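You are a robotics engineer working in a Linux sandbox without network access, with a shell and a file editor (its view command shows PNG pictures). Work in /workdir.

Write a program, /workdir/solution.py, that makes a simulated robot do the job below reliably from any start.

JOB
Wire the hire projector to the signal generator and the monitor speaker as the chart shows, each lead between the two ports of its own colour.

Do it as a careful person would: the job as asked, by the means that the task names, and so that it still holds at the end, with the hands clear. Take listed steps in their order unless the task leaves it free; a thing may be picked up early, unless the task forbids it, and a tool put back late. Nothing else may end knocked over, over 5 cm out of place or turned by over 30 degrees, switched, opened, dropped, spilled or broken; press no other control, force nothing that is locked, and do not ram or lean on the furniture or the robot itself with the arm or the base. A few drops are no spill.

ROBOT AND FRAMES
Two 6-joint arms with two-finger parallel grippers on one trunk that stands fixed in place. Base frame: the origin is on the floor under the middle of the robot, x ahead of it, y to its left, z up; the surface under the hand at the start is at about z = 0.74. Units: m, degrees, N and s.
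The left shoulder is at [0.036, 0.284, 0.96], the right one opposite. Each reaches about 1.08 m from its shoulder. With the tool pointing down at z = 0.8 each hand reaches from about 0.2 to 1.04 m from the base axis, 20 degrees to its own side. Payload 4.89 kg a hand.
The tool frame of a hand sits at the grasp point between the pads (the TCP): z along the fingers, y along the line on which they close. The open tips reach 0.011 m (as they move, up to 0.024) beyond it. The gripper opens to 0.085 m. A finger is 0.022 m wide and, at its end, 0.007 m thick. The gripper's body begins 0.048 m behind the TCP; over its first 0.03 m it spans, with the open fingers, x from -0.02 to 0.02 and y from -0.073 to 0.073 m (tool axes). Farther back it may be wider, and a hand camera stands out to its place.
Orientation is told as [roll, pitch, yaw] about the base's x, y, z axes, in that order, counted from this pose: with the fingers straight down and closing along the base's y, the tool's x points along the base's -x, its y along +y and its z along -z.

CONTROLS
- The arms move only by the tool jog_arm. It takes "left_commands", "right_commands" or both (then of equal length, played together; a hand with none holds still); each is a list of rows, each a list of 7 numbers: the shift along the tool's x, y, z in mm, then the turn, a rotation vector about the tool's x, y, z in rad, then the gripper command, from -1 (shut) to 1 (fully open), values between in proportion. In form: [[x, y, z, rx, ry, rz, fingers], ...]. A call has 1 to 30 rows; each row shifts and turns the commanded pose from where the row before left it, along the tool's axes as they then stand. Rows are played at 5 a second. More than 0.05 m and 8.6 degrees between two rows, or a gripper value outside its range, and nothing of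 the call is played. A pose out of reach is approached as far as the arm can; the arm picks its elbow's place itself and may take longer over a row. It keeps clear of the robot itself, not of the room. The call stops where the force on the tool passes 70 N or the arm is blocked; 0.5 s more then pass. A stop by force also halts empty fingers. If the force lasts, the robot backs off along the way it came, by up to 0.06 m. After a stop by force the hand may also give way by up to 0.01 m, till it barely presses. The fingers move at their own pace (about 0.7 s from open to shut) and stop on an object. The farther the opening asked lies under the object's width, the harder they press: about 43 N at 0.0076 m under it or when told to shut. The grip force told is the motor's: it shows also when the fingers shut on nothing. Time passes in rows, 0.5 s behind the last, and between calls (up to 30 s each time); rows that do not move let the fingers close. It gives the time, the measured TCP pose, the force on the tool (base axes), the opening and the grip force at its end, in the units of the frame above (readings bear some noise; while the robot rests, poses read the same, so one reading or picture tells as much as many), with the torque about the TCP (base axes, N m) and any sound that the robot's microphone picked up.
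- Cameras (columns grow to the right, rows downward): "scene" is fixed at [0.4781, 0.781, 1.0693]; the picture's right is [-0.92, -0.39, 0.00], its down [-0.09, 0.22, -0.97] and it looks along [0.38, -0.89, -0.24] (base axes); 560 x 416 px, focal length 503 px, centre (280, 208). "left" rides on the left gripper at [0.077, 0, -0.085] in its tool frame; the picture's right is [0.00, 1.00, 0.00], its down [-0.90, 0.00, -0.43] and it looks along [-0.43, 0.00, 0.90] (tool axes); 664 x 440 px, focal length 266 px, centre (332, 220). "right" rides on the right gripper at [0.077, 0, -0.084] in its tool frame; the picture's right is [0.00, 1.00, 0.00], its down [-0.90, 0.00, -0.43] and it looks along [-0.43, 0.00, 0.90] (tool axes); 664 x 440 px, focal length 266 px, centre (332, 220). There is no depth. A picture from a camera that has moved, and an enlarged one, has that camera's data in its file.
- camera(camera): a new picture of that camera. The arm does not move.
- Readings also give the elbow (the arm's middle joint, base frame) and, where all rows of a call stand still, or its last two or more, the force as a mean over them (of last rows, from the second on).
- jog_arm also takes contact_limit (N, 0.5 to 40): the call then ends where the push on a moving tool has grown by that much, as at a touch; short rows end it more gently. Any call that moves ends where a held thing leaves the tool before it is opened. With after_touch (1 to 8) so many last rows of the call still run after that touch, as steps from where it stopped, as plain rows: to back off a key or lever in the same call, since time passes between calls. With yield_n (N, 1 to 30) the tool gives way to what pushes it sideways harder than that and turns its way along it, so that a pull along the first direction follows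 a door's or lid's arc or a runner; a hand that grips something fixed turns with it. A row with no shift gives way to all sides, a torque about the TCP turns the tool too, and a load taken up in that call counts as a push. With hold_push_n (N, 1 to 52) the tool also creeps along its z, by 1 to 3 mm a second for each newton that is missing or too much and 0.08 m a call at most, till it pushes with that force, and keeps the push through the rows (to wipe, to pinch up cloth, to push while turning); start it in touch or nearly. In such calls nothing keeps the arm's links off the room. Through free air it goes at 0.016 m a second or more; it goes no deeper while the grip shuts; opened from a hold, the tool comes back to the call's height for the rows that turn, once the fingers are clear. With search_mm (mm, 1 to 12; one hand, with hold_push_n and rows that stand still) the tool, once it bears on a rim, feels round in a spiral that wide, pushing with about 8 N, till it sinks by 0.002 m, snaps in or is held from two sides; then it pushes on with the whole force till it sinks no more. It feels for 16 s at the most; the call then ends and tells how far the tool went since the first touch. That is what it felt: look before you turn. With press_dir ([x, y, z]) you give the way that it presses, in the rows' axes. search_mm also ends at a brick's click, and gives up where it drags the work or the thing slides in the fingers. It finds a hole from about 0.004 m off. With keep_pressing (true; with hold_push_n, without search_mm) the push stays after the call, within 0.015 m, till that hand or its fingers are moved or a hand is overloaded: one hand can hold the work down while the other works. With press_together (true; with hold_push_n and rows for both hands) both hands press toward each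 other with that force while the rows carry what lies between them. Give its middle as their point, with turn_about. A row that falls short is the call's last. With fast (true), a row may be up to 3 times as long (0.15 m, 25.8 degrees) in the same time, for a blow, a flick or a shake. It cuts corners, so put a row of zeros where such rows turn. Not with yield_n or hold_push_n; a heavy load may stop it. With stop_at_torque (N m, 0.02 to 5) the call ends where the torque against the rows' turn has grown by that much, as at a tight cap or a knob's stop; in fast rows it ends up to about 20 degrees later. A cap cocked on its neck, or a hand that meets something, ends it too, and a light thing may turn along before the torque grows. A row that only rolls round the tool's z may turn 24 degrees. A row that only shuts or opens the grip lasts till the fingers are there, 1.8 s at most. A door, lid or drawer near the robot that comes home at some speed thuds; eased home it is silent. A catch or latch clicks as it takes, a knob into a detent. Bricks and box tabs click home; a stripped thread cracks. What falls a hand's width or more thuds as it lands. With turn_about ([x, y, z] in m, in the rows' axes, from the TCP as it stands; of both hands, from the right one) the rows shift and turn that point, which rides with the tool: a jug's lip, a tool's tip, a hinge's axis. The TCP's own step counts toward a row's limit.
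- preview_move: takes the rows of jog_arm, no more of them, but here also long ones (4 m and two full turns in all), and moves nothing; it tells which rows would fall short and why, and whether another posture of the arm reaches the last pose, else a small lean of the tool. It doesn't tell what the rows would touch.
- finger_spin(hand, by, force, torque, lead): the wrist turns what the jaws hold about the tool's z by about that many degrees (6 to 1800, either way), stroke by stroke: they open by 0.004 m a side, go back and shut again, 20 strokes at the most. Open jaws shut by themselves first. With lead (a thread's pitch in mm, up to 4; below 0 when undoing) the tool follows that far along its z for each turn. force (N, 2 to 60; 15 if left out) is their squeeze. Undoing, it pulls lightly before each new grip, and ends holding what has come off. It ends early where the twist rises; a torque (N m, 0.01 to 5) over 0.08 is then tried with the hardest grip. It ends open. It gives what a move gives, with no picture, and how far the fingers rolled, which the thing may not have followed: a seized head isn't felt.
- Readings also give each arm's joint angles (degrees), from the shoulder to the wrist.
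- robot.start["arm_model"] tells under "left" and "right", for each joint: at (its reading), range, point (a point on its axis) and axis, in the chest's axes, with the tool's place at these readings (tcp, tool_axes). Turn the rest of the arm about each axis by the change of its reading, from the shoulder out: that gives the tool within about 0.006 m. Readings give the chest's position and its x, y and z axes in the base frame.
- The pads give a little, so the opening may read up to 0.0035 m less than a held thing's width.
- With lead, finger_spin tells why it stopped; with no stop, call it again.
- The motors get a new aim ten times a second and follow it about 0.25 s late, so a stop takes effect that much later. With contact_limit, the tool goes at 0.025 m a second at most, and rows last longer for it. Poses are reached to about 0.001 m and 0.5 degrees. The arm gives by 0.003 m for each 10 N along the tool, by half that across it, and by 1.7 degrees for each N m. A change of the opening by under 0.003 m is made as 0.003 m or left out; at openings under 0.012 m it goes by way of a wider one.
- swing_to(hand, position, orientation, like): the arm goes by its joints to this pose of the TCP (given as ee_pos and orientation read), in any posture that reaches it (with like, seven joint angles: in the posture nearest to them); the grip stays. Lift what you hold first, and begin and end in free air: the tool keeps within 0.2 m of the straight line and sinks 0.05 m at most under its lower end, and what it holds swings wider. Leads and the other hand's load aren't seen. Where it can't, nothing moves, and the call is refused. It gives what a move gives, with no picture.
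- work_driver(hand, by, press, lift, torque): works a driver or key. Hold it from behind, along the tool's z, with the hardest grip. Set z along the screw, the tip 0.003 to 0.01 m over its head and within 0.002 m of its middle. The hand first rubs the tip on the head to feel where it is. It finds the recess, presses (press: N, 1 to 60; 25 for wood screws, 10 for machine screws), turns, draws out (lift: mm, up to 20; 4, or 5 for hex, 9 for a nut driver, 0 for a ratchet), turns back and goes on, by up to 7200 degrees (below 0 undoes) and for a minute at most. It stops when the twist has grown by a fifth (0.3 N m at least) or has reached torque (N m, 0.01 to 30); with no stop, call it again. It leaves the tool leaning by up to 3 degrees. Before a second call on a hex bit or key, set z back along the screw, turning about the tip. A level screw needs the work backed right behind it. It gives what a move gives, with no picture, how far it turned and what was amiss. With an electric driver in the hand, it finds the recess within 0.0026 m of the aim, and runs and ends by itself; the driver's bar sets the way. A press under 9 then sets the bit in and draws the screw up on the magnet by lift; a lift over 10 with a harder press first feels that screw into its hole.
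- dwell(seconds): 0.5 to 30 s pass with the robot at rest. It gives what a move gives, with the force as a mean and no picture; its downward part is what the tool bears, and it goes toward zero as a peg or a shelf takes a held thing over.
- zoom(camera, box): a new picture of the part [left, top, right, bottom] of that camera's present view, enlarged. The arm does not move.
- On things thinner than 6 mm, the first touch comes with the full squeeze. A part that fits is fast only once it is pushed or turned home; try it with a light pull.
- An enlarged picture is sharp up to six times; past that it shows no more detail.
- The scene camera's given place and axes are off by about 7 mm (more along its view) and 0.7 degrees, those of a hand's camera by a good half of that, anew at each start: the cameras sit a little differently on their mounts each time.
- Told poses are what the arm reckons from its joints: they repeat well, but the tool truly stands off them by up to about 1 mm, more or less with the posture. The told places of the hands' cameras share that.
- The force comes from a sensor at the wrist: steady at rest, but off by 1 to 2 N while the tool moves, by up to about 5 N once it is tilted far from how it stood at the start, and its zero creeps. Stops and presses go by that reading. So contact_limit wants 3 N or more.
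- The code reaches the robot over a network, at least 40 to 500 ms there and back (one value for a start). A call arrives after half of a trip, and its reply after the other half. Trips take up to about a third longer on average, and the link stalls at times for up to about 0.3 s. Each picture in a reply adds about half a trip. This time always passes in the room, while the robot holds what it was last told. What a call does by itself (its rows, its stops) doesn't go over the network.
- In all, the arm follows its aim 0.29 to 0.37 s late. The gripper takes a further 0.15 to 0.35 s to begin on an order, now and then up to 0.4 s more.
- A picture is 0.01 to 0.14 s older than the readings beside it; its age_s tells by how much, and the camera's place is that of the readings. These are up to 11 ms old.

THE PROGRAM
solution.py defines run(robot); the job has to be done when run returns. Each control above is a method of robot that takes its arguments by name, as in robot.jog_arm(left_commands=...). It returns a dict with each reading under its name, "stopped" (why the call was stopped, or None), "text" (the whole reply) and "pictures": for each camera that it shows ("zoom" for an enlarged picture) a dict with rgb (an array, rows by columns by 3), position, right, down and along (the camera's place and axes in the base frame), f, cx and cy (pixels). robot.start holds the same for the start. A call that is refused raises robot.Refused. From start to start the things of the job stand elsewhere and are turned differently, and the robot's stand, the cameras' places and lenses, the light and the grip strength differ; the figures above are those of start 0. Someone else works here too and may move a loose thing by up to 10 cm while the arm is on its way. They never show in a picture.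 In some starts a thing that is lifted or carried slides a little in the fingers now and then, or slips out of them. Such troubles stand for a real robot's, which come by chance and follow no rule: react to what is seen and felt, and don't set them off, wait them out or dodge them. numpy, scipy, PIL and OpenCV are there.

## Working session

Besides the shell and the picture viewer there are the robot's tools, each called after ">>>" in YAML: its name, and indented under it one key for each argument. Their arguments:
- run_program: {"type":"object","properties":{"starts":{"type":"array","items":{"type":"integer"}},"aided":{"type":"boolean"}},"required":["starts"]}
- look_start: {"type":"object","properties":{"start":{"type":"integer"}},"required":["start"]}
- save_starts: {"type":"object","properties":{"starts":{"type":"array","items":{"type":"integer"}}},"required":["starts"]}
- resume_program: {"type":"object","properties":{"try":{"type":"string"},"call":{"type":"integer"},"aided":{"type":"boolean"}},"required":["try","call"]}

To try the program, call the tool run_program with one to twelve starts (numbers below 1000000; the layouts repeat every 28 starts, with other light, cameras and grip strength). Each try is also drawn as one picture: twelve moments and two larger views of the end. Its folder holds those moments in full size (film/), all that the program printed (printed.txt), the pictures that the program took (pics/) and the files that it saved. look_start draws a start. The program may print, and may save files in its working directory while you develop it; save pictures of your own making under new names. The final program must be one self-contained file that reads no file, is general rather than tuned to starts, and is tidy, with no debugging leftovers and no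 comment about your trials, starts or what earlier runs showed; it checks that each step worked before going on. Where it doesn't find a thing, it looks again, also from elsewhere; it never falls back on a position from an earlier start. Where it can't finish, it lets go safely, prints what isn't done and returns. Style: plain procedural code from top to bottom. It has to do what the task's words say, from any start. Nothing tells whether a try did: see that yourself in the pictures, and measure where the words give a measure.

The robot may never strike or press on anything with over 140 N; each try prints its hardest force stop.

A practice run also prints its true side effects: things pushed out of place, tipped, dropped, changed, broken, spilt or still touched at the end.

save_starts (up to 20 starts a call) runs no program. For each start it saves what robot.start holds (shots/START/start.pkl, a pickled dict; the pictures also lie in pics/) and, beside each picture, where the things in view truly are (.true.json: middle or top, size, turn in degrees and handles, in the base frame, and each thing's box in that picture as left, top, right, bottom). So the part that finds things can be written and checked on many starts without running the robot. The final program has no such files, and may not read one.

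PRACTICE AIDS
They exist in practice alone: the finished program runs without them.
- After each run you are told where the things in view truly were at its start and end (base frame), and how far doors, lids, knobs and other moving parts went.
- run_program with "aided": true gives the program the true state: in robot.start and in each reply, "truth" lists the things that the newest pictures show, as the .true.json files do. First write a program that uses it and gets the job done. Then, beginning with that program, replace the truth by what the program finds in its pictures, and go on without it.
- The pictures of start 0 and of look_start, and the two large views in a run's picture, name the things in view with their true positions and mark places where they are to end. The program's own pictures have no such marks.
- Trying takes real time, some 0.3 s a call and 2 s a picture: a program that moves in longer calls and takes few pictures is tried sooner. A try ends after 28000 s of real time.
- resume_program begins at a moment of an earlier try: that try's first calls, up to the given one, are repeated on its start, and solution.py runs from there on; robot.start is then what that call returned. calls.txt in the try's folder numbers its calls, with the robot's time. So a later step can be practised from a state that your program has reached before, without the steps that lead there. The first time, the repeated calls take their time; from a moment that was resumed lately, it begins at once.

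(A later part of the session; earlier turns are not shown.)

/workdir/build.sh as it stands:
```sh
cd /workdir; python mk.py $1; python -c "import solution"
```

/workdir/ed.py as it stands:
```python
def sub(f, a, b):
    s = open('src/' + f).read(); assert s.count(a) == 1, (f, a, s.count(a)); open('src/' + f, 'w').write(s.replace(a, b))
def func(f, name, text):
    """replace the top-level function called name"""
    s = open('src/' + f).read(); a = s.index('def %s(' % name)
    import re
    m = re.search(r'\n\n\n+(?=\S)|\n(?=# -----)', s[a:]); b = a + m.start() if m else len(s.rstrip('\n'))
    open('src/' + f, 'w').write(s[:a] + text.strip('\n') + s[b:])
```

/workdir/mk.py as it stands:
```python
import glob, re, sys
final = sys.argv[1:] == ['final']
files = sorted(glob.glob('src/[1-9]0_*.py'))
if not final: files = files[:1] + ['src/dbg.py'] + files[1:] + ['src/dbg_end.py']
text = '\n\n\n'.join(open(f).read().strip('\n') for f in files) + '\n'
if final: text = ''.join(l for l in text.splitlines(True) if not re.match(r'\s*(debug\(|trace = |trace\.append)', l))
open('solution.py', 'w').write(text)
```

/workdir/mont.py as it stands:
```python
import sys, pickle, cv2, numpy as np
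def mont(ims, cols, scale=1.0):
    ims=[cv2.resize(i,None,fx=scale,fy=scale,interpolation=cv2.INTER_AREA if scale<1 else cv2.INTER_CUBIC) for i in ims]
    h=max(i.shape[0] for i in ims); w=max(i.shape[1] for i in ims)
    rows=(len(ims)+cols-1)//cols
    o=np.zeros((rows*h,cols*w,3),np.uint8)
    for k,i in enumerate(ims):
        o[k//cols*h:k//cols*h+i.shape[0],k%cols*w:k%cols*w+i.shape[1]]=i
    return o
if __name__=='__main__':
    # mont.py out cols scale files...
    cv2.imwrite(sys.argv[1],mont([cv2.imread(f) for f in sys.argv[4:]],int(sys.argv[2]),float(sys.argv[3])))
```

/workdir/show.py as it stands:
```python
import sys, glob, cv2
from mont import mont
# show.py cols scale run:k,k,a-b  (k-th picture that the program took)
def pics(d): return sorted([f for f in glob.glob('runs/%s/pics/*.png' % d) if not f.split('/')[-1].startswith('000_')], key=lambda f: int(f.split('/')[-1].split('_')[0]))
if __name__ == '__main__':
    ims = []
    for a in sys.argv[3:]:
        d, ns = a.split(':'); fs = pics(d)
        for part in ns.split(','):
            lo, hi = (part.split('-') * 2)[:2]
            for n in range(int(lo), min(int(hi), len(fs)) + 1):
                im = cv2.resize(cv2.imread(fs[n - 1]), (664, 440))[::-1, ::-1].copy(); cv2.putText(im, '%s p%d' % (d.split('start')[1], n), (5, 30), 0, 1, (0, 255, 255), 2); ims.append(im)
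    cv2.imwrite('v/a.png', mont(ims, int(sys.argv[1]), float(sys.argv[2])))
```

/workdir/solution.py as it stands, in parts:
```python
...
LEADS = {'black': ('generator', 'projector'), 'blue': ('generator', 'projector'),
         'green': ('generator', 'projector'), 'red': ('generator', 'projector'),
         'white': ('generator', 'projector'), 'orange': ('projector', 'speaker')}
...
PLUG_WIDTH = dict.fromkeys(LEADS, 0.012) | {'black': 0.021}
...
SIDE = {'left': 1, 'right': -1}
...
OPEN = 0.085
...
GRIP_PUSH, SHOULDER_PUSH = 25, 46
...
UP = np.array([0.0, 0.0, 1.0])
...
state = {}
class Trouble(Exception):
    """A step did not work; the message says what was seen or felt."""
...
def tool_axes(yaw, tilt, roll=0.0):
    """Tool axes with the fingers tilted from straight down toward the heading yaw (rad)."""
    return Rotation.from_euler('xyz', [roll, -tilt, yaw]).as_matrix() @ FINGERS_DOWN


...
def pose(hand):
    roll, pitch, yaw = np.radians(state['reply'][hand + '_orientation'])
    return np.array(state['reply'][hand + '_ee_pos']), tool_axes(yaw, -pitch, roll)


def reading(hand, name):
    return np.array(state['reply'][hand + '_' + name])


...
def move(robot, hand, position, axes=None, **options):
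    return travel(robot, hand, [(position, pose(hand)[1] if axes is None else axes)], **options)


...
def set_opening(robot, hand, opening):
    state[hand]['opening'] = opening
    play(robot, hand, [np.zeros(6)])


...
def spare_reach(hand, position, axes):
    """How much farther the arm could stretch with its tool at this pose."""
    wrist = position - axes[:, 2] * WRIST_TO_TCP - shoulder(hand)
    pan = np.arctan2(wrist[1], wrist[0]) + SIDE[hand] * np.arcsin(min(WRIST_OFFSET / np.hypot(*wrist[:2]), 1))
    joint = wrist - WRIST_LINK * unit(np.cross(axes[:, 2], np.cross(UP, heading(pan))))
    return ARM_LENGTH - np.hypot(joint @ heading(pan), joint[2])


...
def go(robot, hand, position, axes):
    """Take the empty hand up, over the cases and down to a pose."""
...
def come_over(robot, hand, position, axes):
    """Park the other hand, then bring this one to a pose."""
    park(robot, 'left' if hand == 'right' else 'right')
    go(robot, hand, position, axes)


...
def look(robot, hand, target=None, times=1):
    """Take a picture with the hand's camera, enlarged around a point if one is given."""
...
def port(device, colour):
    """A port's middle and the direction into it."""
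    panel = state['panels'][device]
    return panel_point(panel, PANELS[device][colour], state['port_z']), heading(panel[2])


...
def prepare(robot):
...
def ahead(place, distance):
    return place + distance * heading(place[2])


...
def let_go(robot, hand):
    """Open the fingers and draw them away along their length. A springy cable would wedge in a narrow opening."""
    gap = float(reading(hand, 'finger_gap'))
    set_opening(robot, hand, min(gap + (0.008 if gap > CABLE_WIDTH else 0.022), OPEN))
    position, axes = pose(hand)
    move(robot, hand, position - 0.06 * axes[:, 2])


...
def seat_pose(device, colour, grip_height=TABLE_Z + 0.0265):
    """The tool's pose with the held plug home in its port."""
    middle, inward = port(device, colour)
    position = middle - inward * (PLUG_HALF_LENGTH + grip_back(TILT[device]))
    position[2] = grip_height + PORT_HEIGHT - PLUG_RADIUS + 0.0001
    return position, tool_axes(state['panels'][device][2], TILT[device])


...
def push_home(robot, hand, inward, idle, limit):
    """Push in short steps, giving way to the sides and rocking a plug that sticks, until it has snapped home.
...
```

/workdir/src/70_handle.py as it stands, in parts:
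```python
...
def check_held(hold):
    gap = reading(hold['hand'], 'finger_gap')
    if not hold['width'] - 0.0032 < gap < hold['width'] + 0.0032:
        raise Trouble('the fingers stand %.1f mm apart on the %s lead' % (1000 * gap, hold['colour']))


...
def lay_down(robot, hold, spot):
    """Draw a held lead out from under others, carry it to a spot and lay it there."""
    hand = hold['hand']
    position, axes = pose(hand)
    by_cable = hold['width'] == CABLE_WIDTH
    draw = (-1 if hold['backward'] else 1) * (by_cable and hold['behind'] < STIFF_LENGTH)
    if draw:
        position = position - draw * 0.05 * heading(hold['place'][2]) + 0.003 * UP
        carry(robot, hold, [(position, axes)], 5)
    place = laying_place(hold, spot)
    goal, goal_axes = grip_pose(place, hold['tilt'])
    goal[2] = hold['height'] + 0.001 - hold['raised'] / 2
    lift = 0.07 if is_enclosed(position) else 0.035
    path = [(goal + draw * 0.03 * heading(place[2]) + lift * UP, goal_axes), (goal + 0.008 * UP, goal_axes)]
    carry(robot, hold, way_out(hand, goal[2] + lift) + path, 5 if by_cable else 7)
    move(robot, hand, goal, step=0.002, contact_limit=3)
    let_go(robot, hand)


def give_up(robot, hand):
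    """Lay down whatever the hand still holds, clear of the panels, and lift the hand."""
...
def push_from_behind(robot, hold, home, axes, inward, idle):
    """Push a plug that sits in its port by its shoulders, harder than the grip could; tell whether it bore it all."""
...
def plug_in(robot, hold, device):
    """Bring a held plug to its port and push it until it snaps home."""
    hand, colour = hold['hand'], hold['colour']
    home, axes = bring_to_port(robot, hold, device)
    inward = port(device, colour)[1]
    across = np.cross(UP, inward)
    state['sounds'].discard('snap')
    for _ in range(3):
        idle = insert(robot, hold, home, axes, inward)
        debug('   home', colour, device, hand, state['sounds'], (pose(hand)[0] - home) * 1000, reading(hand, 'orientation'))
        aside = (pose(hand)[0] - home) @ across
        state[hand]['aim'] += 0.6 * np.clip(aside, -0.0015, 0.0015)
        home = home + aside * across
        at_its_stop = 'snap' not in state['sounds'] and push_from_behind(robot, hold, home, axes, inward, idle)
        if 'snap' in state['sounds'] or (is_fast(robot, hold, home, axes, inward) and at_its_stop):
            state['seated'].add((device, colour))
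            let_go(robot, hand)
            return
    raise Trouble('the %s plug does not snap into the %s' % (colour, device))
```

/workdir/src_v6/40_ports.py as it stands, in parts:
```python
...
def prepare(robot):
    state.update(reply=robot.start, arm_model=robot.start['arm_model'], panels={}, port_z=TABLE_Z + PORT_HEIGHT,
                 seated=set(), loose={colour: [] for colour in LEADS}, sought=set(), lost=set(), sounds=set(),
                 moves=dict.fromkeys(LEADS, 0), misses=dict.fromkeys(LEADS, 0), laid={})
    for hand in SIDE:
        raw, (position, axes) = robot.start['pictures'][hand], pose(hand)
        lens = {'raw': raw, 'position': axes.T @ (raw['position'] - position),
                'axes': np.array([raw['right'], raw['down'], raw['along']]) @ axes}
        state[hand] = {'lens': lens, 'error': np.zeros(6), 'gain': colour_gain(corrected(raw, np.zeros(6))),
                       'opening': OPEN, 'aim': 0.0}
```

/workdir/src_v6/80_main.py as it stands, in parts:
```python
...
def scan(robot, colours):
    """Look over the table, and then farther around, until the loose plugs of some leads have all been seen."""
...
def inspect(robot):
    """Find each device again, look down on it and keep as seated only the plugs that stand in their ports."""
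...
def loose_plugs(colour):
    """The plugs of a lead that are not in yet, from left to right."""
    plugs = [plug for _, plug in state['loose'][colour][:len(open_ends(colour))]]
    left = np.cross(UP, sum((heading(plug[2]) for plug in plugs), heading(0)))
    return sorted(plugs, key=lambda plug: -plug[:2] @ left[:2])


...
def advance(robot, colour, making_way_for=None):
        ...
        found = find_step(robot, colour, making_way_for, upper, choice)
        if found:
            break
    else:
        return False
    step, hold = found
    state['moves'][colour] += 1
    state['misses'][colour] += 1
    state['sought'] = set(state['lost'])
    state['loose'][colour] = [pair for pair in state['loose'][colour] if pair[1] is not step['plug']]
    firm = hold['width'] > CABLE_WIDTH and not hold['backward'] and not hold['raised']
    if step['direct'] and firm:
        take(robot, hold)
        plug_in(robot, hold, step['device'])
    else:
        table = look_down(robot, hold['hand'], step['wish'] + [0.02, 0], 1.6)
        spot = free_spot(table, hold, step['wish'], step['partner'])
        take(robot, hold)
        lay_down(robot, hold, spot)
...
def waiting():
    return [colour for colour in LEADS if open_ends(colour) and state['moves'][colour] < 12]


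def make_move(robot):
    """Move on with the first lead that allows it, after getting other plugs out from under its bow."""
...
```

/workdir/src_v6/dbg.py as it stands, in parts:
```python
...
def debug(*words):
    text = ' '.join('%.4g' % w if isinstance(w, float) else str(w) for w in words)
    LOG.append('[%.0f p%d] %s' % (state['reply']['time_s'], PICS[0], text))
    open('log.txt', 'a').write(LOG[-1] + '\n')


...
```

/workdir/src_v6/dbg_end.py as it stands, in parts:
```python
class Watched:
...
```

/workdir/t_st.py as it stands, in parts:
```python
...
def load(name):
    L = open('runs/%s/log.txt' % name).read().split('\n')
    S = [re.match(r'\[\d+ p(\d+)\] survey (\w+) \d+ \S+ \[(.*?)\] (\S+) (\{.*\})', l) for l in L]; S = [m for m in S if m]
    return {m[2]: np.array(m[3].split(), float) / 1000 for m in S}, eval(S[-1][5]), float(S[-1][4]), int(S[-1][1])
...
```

View /workdir/v/a.png

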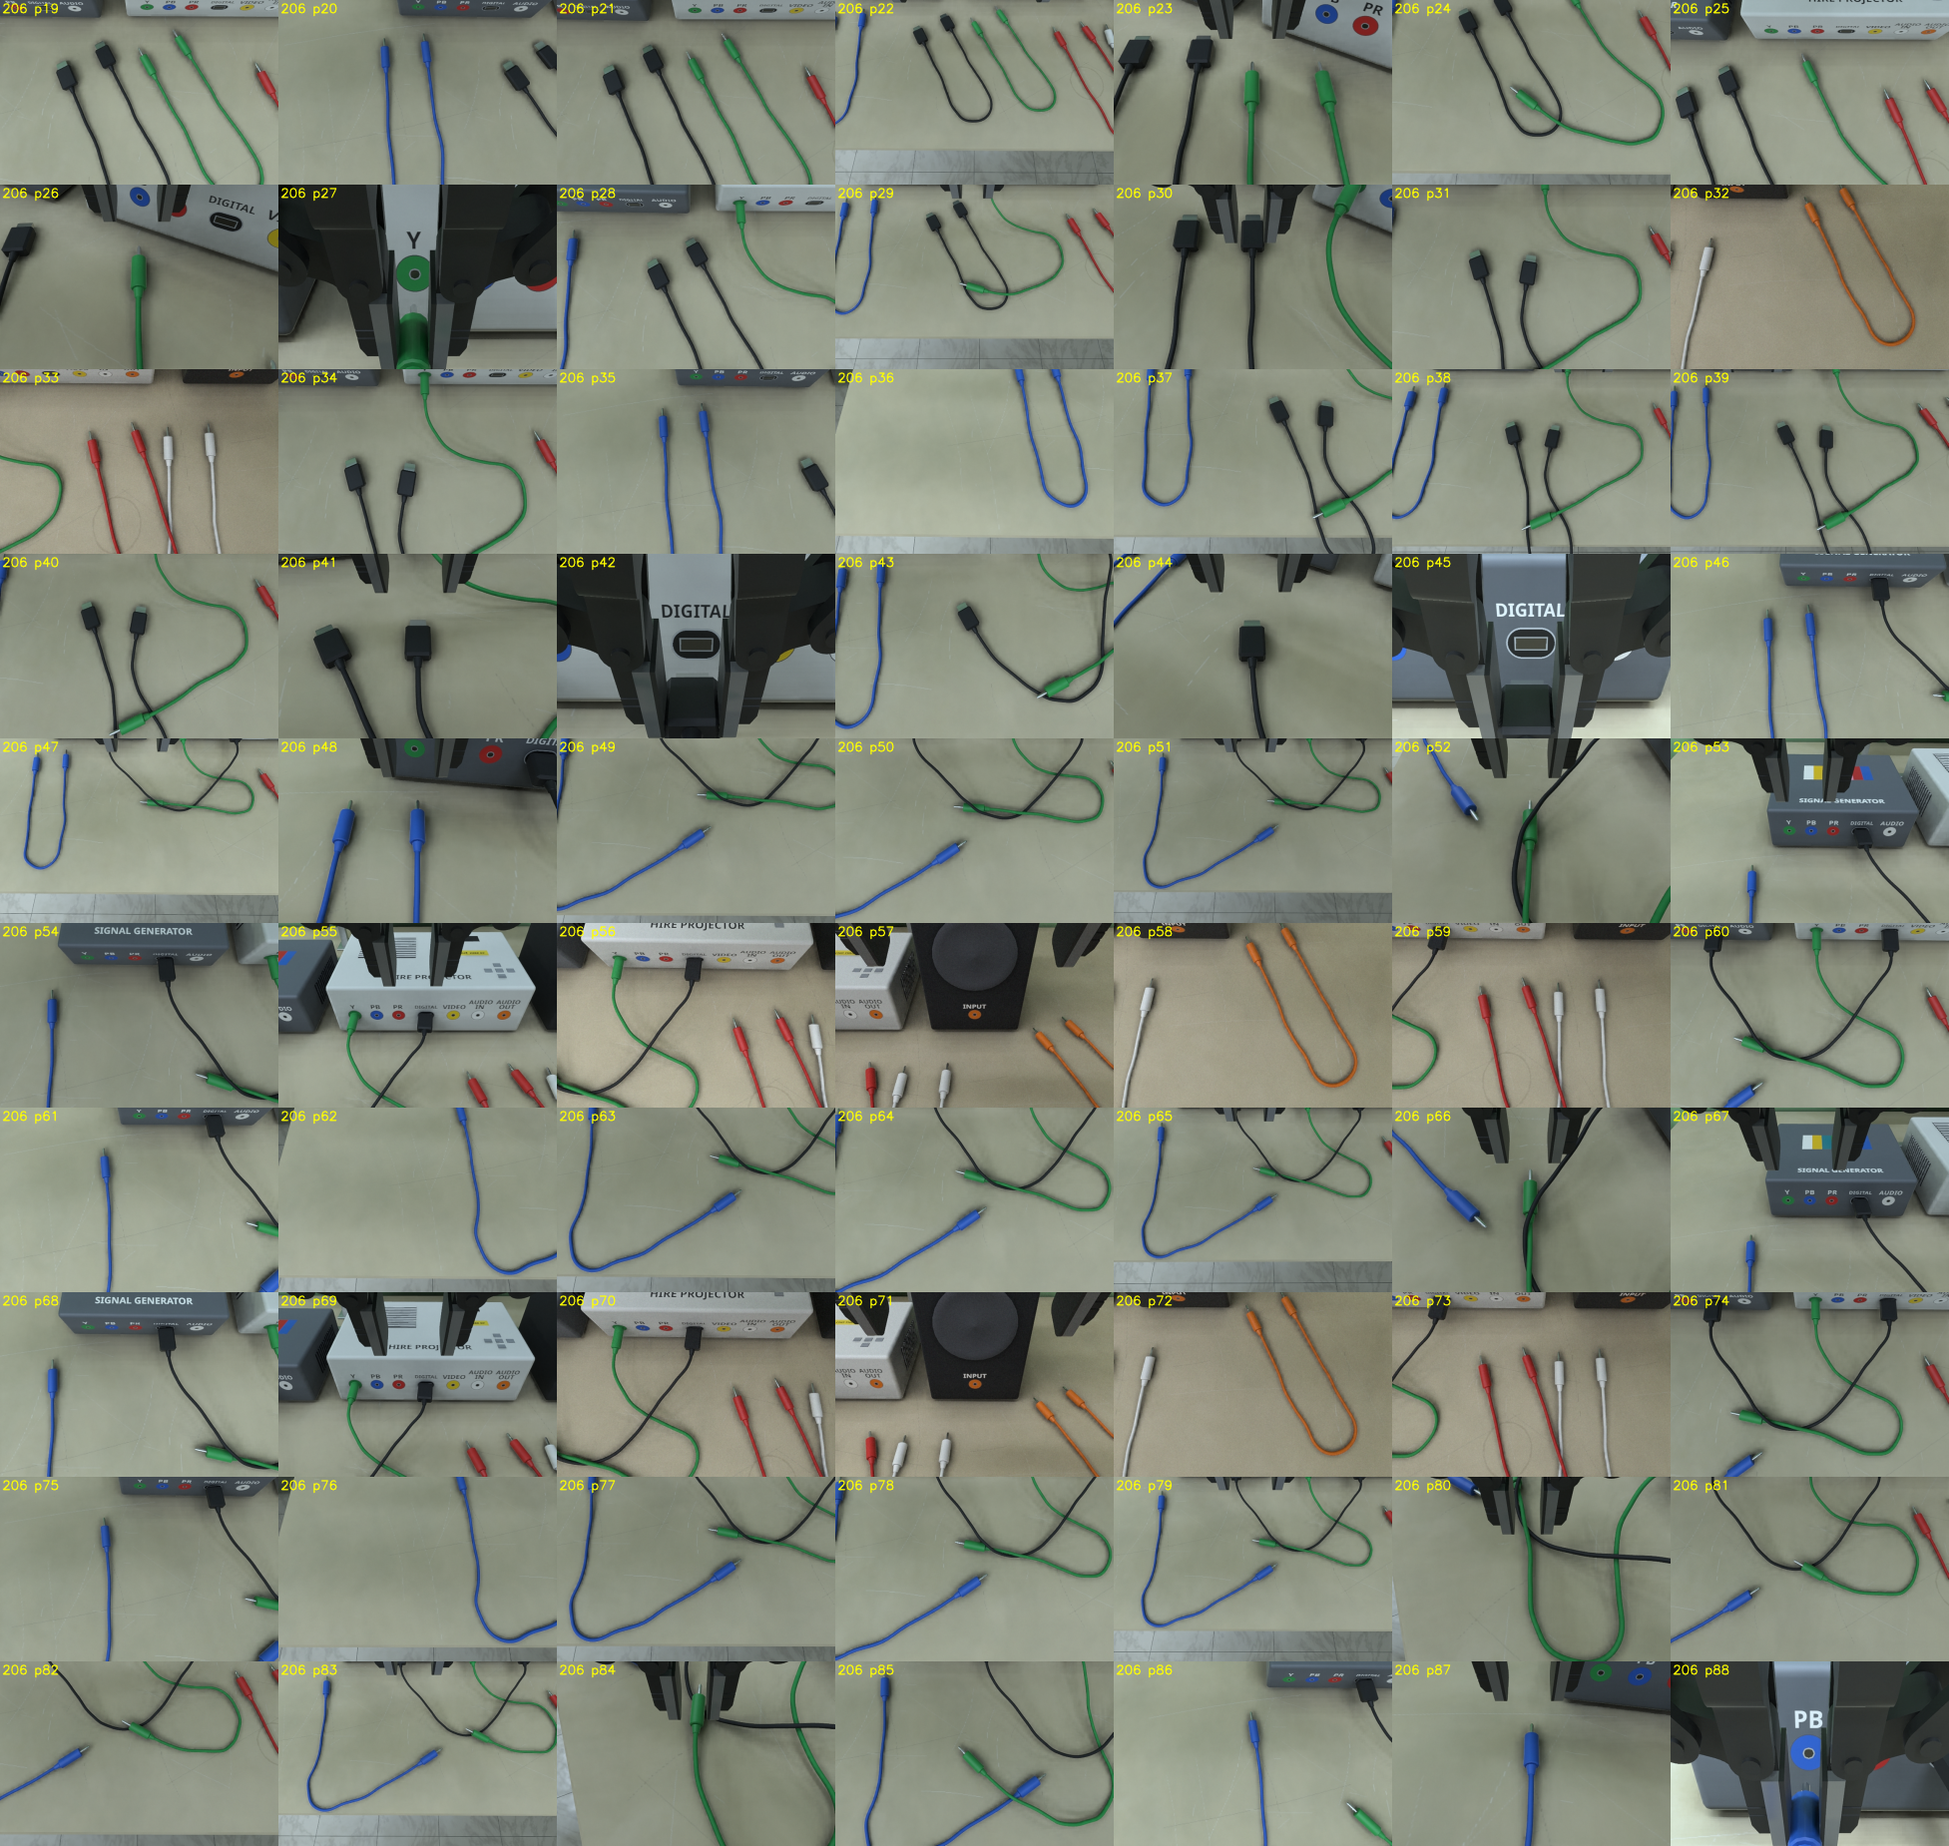

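```bash
cd /workdir && python show.py 7 0.42 031_start210:17-86 && sh build.sh && python - <<'EOF'
import pickle
model = pickle.load(open('shots/0/start.pkl', 'rb'))['arm_model']
open('solution.py','a').write('''
def run(robot):
    print(robot.start['text'][:1500])
    robot = Watched(robot)
    reply = robot.jog_arm(left_commands=[[0, 0, 0, 0, 0, 0, 2 * 0.023 / OPEN - 1]], right_commands=[[0, 0, 0, 0, 0, 0, 2 * 0.023 / OPEN - 1]])
    robot.start = dict(reply, arm_model=%r, pictures={h: robot.camera(camera=h)['pictures'][h] for h in SIDE})
    prepare(robot)
    state.update(panels={'generator': np.array([0.884, 0.294, 0.005]), 'projector': np.array([0.884, 0.054, -0.005])})
    for h in SIDE:
        state[h].update(opening=0.023)
    let_go(robot, 'left')
    for device, colour, hand in (('projector', 'black', 'right'), ('projector', 'red', 'right'), ('generator', 'black', 'left')):
        home, axes = seat_pose(device, colour)
        middle, inward = port(device, colour)
        state[hand]['opening'] = PLUG_WIDTH[colour] + 0.008
        come_over(robot, hand, home + 0.06 * UP - 0.01 * inward, axes)
        look(robot, hand, middle, 3)
        idle = reading(hand, 'force')
        debug('down', move(robot, hand, home - 0.002 * inward, step=0.004, contact_limit=4), (pose(hand)[0] - home) * 1000)
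        set_opening(robot, hand, 0)
        debug('gap', float(reading(hand, 'finger_gap')), reading(hand, 'force') - idle)
        state['sounds'].clear()
        push_home(robot, hand, inward, idle, GRIP_PUSH)
        debug(device, colour, state['sounds'], (pose(hand)[0] - home) * 1000)
        let_go(robot, hand)
        look(robot, hand, middle, 3)
    print('\\n'.join(LOG))
''' % model)
EOF
```

```text
(no output)
```

View /workdir/v/a.png

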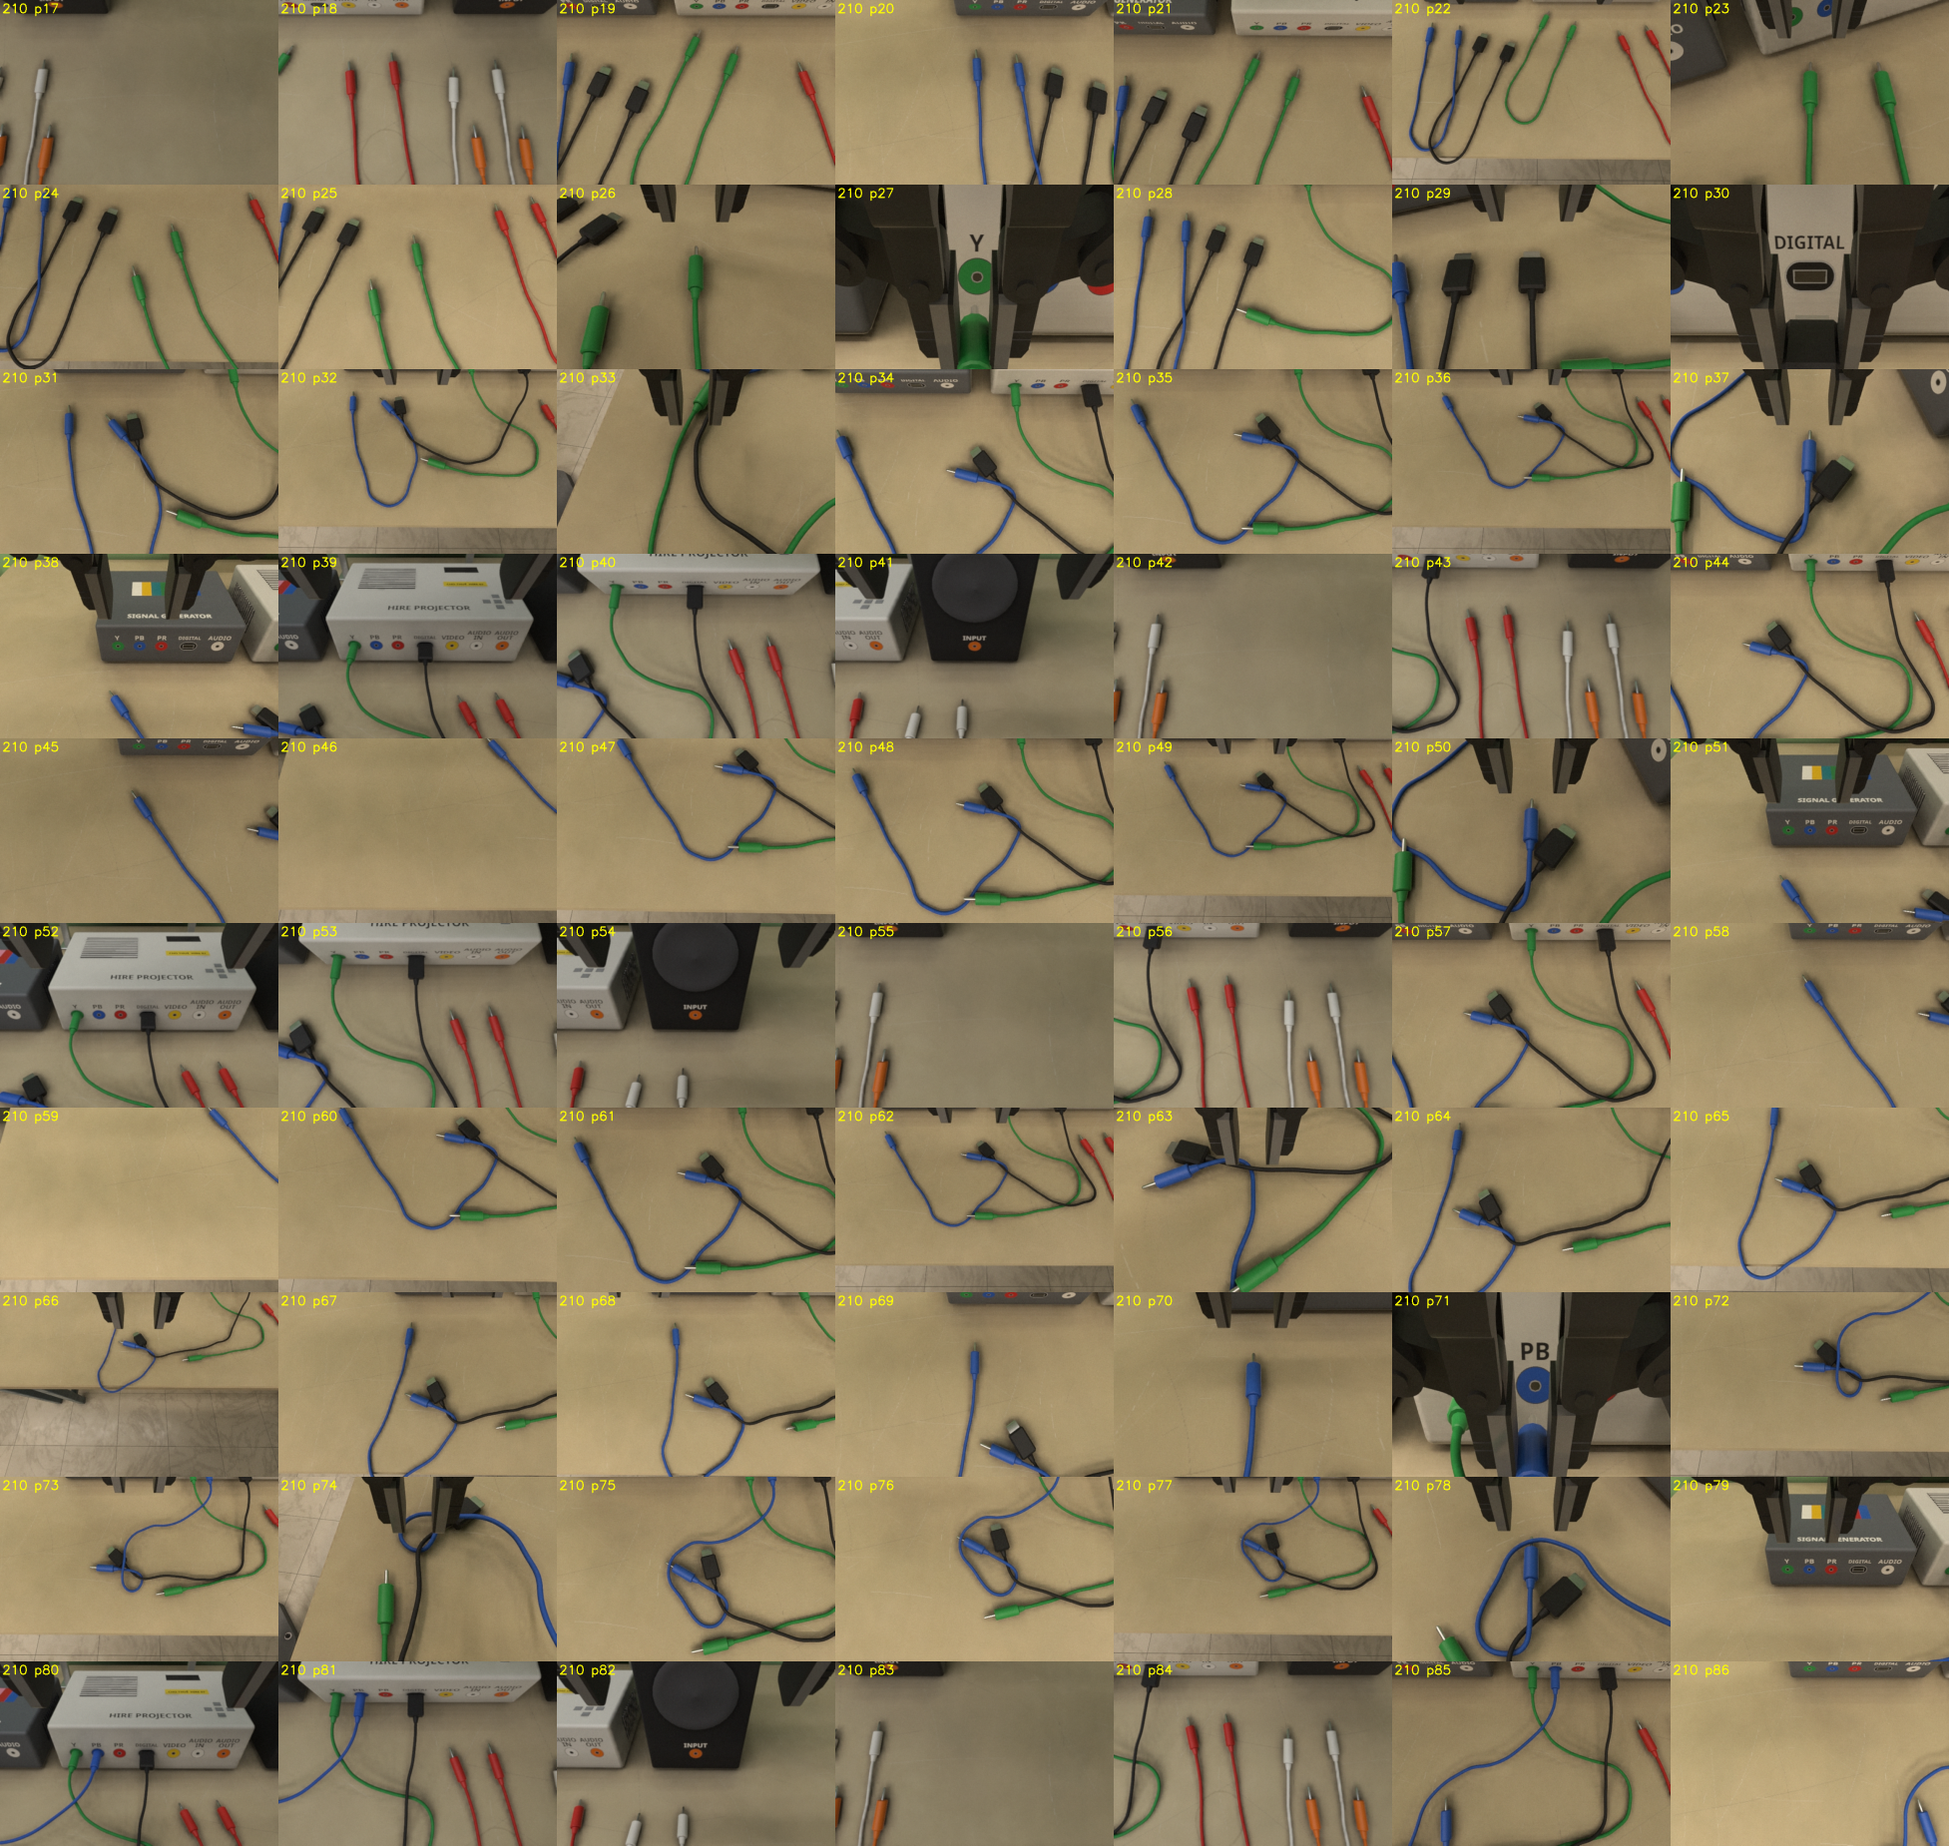

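>>> resume_program:
  try: "031_start203"
  call: 370

```text
start 203: the program ran to its end; ended at 662 s after 45 calls; force stops 0; side effects: none; picture: runs/032_start203/film.png
truly, at the start (base frame, m): green lead middle [0.714, 0.025, 0.743]; green plug middle [0.829, 0.06, 0.746], turned -88.0 degrees; green plug middle [0.831, 0.0, 0.746], turned -88.0 degrees; blue lead middle [0.614, 0.253, 0.743]; blue plug middle [0.724, 0.303, 0.746], turned -80.0 degrees; blue plug middle [0.734, 0.245, 0.746], turned -81.0 degrees; red lead middle [0.693, -0.117, 0.743]; red plug middle [0.807, -0.084, 0.746], turned -93.0 degrees; red plug middle [0.812, -0.144, 0.746], turned -88.0 degrees; black lead middle [0.693, 0.203, 0.743]; black plug middle [0.8, 0.155, 0.746], turned -129.0 degrees; black plug middle [0.762, 0.108, 0.746], turned -129.0 degrees; white lead middle [0.621, -0.125, 0.744]; white plug middle [0.739, -0.114, 0.746], turned -96.0 degrees; white plug middle [0.733, -0.169, 0.746], turned -95.0 degrees; orange lead middle [0.66, -0.44, 0.743]
truly, at the end (base frame, m): green lead middle [0.773, 0.174, 0.761]; green plug middle [0.869, 0.295, 0.782], turned -90.0 degrees; green plug middle [0.869, 0.054, 0.782], turned -91.0 degrees; blue lead middle [0.771, 0.143, 0.765]; blue plug middle [0.869, 0.263, 0.782], turned -90.0 degrees; blue plug middle [0.869, 0.022, 0.782], turned -91.0 degrees; red lead middle [0.771, 0.103, 0.765]; red plug middle [0.869, 0.231, 0.782], turned -89.0 degrees; red plug middle [0.869, -0.01, 0.782], turned -90.0 degrees; black lead middle [0.774, 0.079, 0.764]; black plug middle [0.866, 0.191, 0.782], turned -90.0 degrees; black plug middle [0.866, -0.05, 0.782], turned -91.0 degrees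; white lead middle [0.717, -0.087, 0.752]; white plug middle [0.722, 0.066, 0.75], turned -28.0 degrees; white plug middle [0.868, -0.126, 0.782], turned -90.0 degrees; orange lead middle [0.66, -0.44, 0.743]
time_s: 595.9
left_ee_pos: [0.6763, 0.0517, 0.7673]
left_orientation: [-0.2, -0.2, 18.6]
left_force: [-0.3, -0.8, 0.5]
left_wrist_torque: [0.08, -0.03, 0.01]
left_finger_gap: 0.0028
left_gripper_force: 29.0
left_joint angles: [20.1, 45.3, 0.0, 84.3, 129.9, 89.9, 38.6]
left_elbow: [0.3421, 0.3099, 1.259]
right_ee_pos: [0.5495, -0.4993, 1.04]
right_orientation: [-0.1, 0.1, 0.1]
right_force: [-1.1, -0.6, 0.6]
right_wrist_torque: [0.05, -0.14, 0.01]
right_finger_gap: 0.0211
right_gripper_force: 0.0
right_joint angles: [-24.8, 0.0, 0.0, 105.2, 105.1, 90.1, -24.9]
right_elbow: [0.0631, -0.414, 1.3851]
left joints allow a turn about the tool's z of: [210.0, -130.0]
chest position: [-0.0001, -0.0002, 0.96]
chest axes: [[1.0, 0.0, 0.0001], [0.0, 1.0, 0.0001], [-0.0001, -0.0001, 1.0]]
stopped in row 3 (left hand): the force on the tool changed by as much as was asked; the commanded pose now lies on the row's line, as far along as the tool got
[613 p3] down None [-1.0833 -0.0163 -0.1   ]
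[615 p3] gap 0.0211 [ 0.6 -3.2 -0.7]
[620 p3]    push 0.0^0.0:-1,-3,-1 0.1^0.2:7,-5,0 0.2^0.2:12,-3,1 0.3^0.3:16,-3,2 2.9^0.6:13,-0,0* [-16.3  -1.    0.6]
[621 p3] projector black {'snap'} [ 2.8167 -1.2163 -0.7   ]
[630 p5] down None [-1.6833  0.5842 -0.8   ]
[631 p5] gap 0.0124 [-1.7 -4.2  0.2]
[636 p5]    push 0.0^0.0:2,-4,0 0.1^0.1:8,-3,2 0.2^0.3:11,-2,0 0.4^0.3:16,-1,1 0.5^0.5:23,-2,2 0.7^0.5:26,-2,3 [-26.3  -1.9   2.7]
[637 p5] projector red set() [-1.4833 -1.2158 -0.6   ]
[653 p7] down None [-3.2232  0.9137  0.6   ]
[654 p7] gap 0.0211 [-0.2 -0.2  0. ]
[658 p7]    push 0.0^0.0:0,-0,0 0.2^0.1:7,-0,1 0.3^0.2:12,1,2 0.5^0.4:19,2,3 0.6^0.3:25,1,3 [-25.4   1.4   3.1]
[659 p7] generator black set() [-2.8232  0.9137  0.8   ]
```

```bash
cd /workdir && grep -h ' push ' runs/02[0458]_*/log.txt | python -c "
import sys,re,collections
peaks=[];hard=[]
for l in sys.stdin:
    st=re.findall(r'(-?[\d.]+)\^(-?[\d.]+):(-?\d+),[-\d]+,[-\d]+(\*?)',l)
    pre=[int(s[2]) for s in st if not s[3]]
    if any(s[3] for s in st): peaks.append(max(pre+[0]))
    if pre and max(pre)>36: hard.append(l.strip()[:260])
print(sorted(collections.Counter(p//3*3 for p in peaks).items()))
print('\n'.join(hard[:12]))
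"
cat > e1.py <<'EOF'
from ed import *
sub('40_ports.py', """                 seated=set(), loose={colour: [] for colour in LEADS}, sought=set(), lost=set(), sounds=set(),
                 moves=dict.fromkeys(LEADS, 0), misses=dict.fromkeys(LEADS, 0), laid={})""",
"""                 seated=set(), pressed=set(), stiff=set(), sounds=set(), sought=set(), lost=set(), laid={},
                 loose={colour: [] for colour in LEADS}, moves=dict.fromkeys(LEADS, 0), misses=dict.fromkeys(LEADS, 0))""")
sub('70_handle.py', """    hand = hold['hand']
    behind = home - 0.0015 * UP - 0.044 * inward
""", """    hand = hold['hand']
    state['stiff'].add(hold['colour'])
    behind = home - 0.0015 * UP - 0.044 * inward
""")
sub('70_handle.py', """            state['seated'].add((device, colour))
            let_go(robot, hand)
            return
    raise Trouble('the %s plug does not snap into the %s' % (colour, device))
""", """            state['seated'].add((device, colour))
            state['pressed'].add((device, colour))
            let_go(robot, hand)
            return
    raise Trouble('the %s plug does not snap into the %s' % (colour, device))


def press_again(robot, device, colour):
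    \"\"\"Push a seated plug home once more, since a tug on its cable can free it without a sound.\"\"\"
    state['pressed'].add((device, colour))
    home, axes = seat_pose(device, colour)
    inward = port(device, colour)[1]
    hand = max(SIDE, key=lambda h: spare_reach(h, home, axes))
    hold = {'hand': hand, 'colour': colour, 'width': PLUG_WIDTH[colour]}
    state[hand]['opening'] = hold['width'] + 0.009
    come_over(robot, hand, home + 0.04 * UP - 0.012 * inward, axes)
    idle = reading(hand, 'force')
    if move(robot, hand, home - 0.002 * inward, step=0.004, contact_limit=4):
        raise Trouble('the fingers came down on something beside the %s plug in the %s' % (colour, device))
    set_opening(robot, hand, 0)
    debug('again', device, colour, hand, float(reading(hand, 'finger_gap')) * 1000, reading(hand, 'force') - idle)
    check_held(hold)
    state['sounds'].discard('snap')
    push_home(robot, hand, inward, idle, GRIP_PUSH)
    if 'snap' not in state['sounds'] and colour in state['stiff']:
        push_from_behind(robot, hold, home + np.cross(inward, np.cross(pose(hand)[0] - home, inward)), axes, inward, idle)
    debug('   RESEATED' if 'snap' in state['sounds'] else '   was home', state['sounds'])
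    let_go(robot, hand)
""")
sub('80_main.py', """    state['sought'] = set(state['lost'])
""", """    state['sought'] = set(state['lost'])
    state['pressed'].clear()
""")
func('80_main.py', 'wire_up', '''
def progress():
    return sum(state['moves'].values()), len(state['pressed'])


def wire_up(robot):
    """Work through the leads and press all plugs again; look over everything whenever that ends, well or not."""
    idle_rounds = 0
    while (waiting() or state['seated'] - state['pressed']) and idle_rounds < 2:
        before = progress()
        try:
            state['loose'] = {colour: [] for colour in LEADS}
            scan(robot, waiting())
            while make_move(robot):
                pass
            for device, colour in sorted(state['seated'] - state['pressed'], key=lambda end: port(*end)[0][1]):
                press_again(robot, device, colour)
        except Trouble as trouble:
            debug('TROUBLE', trouble)
            print('Looking again, because', trouble)
            for hand in SIDE:
                give_up(robot, hand)
        inspect(robot)
        idle_rounds = 0 if progress() > before else idle_rounds + 1
''')
sub('80_main.py', "return sorted(plugs, key=lambda plug: -plug[:2] @ left[:2])", "return sorted(plugs, key=lambda plug: -ahead(plug, -0.025)[:2] @ left[:2])")
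EOF
python e1.py && sh build.sh && cat > resume2.py <<'EOF'
"""resume2.py bodyfile : a practice-only solution.py that goes on from the middle of an earlier try."""
import sys, pickle, subprocess
subprocess.run('sh build.sh', shell=True, check=True)
model = pickle.load(open('shots/0/start.pkl', 'rb'))['arm_model']
open('solution.py', 'a').write('''
def run(robot):
    robot = Watched(robot)
    reply = robot.jog_arm(left_commands=[[0, 0, 0, 0, 0, 0, 2 * 0.023 / OPEN - 1]], right_commands=[[0, 0, 0, 0, 0, 0, 2 * 0.023 / OPEN - 1]])
    state.update(reply=reply, arm_model=%r, sounds=set(), left={'opening': 0.023}, right={'opening': 0.023})
    for h in SIDE:
        go(robot, h, np.array([0.61, SIDE[h] * 0.3, 1.07]), tool_axes(0, 0))
    robot.start = dict(state['reply'], arm_model=state['arm_model'], pictures={h: robot.camera(camera=h)['pictures'][h] for h in SIDE})
    prepare(robot)
''' % model + ''.join('    ' + l for l in open(sys.argv[1])))
EOF
cat > body1.py <<'EOF'
state.update(panels={'generator': np.array([0.884, 0.294, 0.005]), 'projector': np.array([0.884, 0.054, -0.005]), 'speaker': np.array([0.884, -0.31, 0])})
state['seated'] = {(d, c) for c in ('black', 'blue', 'green', 'red') for d in LEADS[c]} | {('projector', 'white')}
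state['stiff'] = {'black', 'blue', 'green'}
for device, colour in sorted(state['seated'] - state['pressed'], key=lambda end: port(*end)[0][1]):
    try:
        press_again(robot, device, colour)
    except Trouble as t:
        debug('TROUBLE', t)
        for h in SIDE: give_up(robot, h)
inspect(robot)
print('\n'.join(LOG))
EOF
python resume2.py body1.py
```

```text
[(6, 6), (9, 125), (12, 124), (15, 110), (18, 105), (21, 47), (24, 12), (27, 7)]
```

>>> resume_program:
  try: "031_start203"
  call: 370

```text
start 203: the program ran to its end; ended at 896 s after 198 calls; force stops 0; side effects: none; picture: runs/033_start203/film.png
truly, at the start (base frame, m): green lead middle [0.714, 0.025, 0.743]; green plug middle [0.829, 0.06, 0.746], turned -88.0 degrees; green plug middle [0.831, 0.0, 0.746], turned -88.0 degrees; blue lead middle [0.614, 0.253, 0.743]; blue plug middle [0.724, 0.303, 0.746], turned -80.0 degrees; blue plug middle [0.734, 0.245, 0.746], turned -81.0 degrees; red lead middle [0.693, -0.117, 0.743]; red plug middle [0.807, -0.084, 0.746], turned -93.0 degrees; red plug middle [0.812, -0.144, 0.746], turned -88.0 degrees; black lead middle [0.693, 0.203, 0.743]; black plug middle [0.8, 0.155, 0.746], turned -129.0 degrees; black plug middle [0.762, 0.108, 0.746], turned -129.0 degrees; white lead middle [0.621, -0.125, 0.744]; white plug middle [0.739, -0.114, 0.746], turned -96.0 degrees; white plug middle [0.733, -0.169, 0.746], turned -95.0 degrees; orange lead middle [0.66, -0.44, 0.743]
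truly, at the end (base frame, m): green lead middle [0.772, 0.174, 0.761]; green plug middle [0.869, 0.294, 0.782], turned -89.0 degrees; green plug middle [0.869, 0.054, 0.782], turned -91.0 degrees; blue lead middle [0.771, 0.143, 0.765]; blue plug middle [0.869, 0.262, 0.782], turned -90.0 degrees; blue plug middle [0.869, 0.022, 0.782], turned -90.0 degrees; red lead middle [0.771, 0.103, 0.765]; red plug middle [0.869, -0.01, 0.782], turned -90.0 degrees; black lead middle [0.774, 0.08, 0.764]; black plug middle [0.866, -0.05, 0.782], turned -92.0 degrees; white lead middle [0.717, -0.09, 0.753]; white plug middle [0.72, 0.063, 0.75], turned -29.0 degrees; white plug middle [0.869, -0.126, 0.782], turned -90.0 degrees; orange lead middle [0.66, -0.44, 0.743]; orange plug middle [0.749, -0.359, 0.746], turned -62.0 degrees; orange plug middle [0.777, -0.412, 0.746], turned -62.0 degrees
,4 0.5^0.4:16,1,2 0.6^0.7:22,1,4 1.3^0.5:28,-0,2 [-27.6  -0.1   2.2]
[766 p2]    behind [-27.3216  -0.1061  -1.3   ] 9.9
[780 p2]    push 0.0^0.0:1,0,0 0.2^0.0:5,1,1 0.6^0.2:11,2,2 0.8^0.3:18,2,3 1.0^0.4:23,0,2 1.1^0.5:28,1,3 1.3^0.7:35,2,4 1.5^1.0:40,-0,3 1.7^1.1:43,1,2 1.7^1.2:50,1,3 [-49.6   1.3   3.2]
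[782 p2]    was home set()
[792 p2] again generator red left 12.1 [-0.5  2.3  0.9]
[796 p2]    push 0.0^0.0:0,2,1 0.1^0.2:6,2,2 0.3^0.4:12,1,2 0.4^0.5:18,3,2 0.4^0.6:24,1,2 0.6^0.6:30,2,3 [-29.8   1.8   2.6]
[798 p2]    was home set()
[807 p2] again generator blue left 12.4 [-0.4  0.6 -0.1]
[812 p2]    push 0.0^0.0:0,1,-0 0.1^0.2:8,0,1 0.2^0.3:12,2,2 0.4^0.5:17,0,1 0.8^0.6:25,2,2 1.7^0.5:28,0,3 [-28.1   0.3   2.7]
[821 p2]    behind [-26.8617  -0.3998  -2.    ] 8.1
[835 p2]    push 0.0^0.0:1,0,-1 0.3^0.1:7,0,0 0.5^0.1:12,2,1 0.7^0.6:19,2,0 0.9^0.6:24,0,1 1.0^0.7:29,1,2 1.2^0.8:35,2,3 1.6^1.0:42,1,4 1.7^1.1:47,-1,2 [-47.4  -0.6   2.1]
[837 p2]    was home set()
[846 p2] again generator green left 12.1 [-0.2 -1.4  0.2]
[850 p2]    push 0.0^0.0:0,-1,0 0.0^0.1:5,-0,1 0.2^0.3:13,-0,2 0.4^0.5:19,-0,1 0.5^0.5:23,1,2 0.7^0.4:29,-1,2 [-28.6  -1.    2.4]
[860 p2]    behind [-26.6026  -0.1095  -2.9   ] 8.1
[876 p2]    push 0.0^0.0:2,-0,0 0.4^0.3:6,-0,-0 0.7^0.2:12,1,2 0.9^0.3:19,1,2 1.0^0.4:24,-1,2 1.2^0.5:30,2,2 1.5^0.4:35,0,3 1.6^0.5:39,1,3 1.8^0.6:45,2,2 2.0^0.9:50,-1,1 [-50.   -0.6   1.2]
[878 p2]    was home set()
[882 p3] follow generator 0.9612 [-6.  -1.6  0. ] 0
[884 p4] inspect generator green 0.9665 [3 3 3 3 3 4 5 5 6 7 9 9 9 9 9 9 9 9 0 0 0 0 0 0 0 0 0 0 0 0 0]
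[884 p4] inspect generator blue 0.9996 [3 3 3 3 3 4 5 6 6 8 9 9 9 9 9 9 9 9 3 0 0 0 0 0 0 0 0 0 0 0 0]
[884 p4] inspect generator red 1 [3 3 3 3 3 4 5 5 6 9 9 9 9 9 9 9 9 9 2 0 0 0 0 0 0 0 0 0 0 0 0]
[884 p4] inspect generator black 1 [1 1 1 1 2 3 3 4 4 8 9 9 9 9 9 9 9 9 0 0 0 0 0 0 0 0 0 0 0 0 0]
[891 p5] follow projector 0.9269 [3.  2.3 0. ] 0
[893 p6] inspect projector green 0.7266 [3 3 3 3 3 3 4 5 5 6 8 9 9 9 9 9 9 0 0 0 0 0 0 0 0 0 0 0 0 0 0]
[893 p6] inspect projector blue 0.6625 [3 3 3 3 3 3 4 5 6 6 8 9 9 9 9 9 4 0 0 0 0 0 0 0 0 0 0 0 0 0 0]
[893 p6] inspect projector red 0.7601 [3 3 3 3 3 3 4 5 5 6 9 9 9 9 9 9 9 0 0 0 0 0 0 0 0 0 0 0 0 0 0]
[893 p6] inspect projector black 0.781 [1 1 1 1 1 1 3 3 4 4 8 9 9 9 9 9 9 0 0 0 0 0 0 0 0 0 0 0 0 0 0]
[893 p6] inspect projector white 0.8205 [3 3 3 3 3 4 5 6 6 7 8 9 8 9 9 9 9 0 0 0 0 0 0 0 0 0 0 0 0 0 0]
[896 p7] follow speaker 0.9656 [0.7 3.  0. ] 0
```

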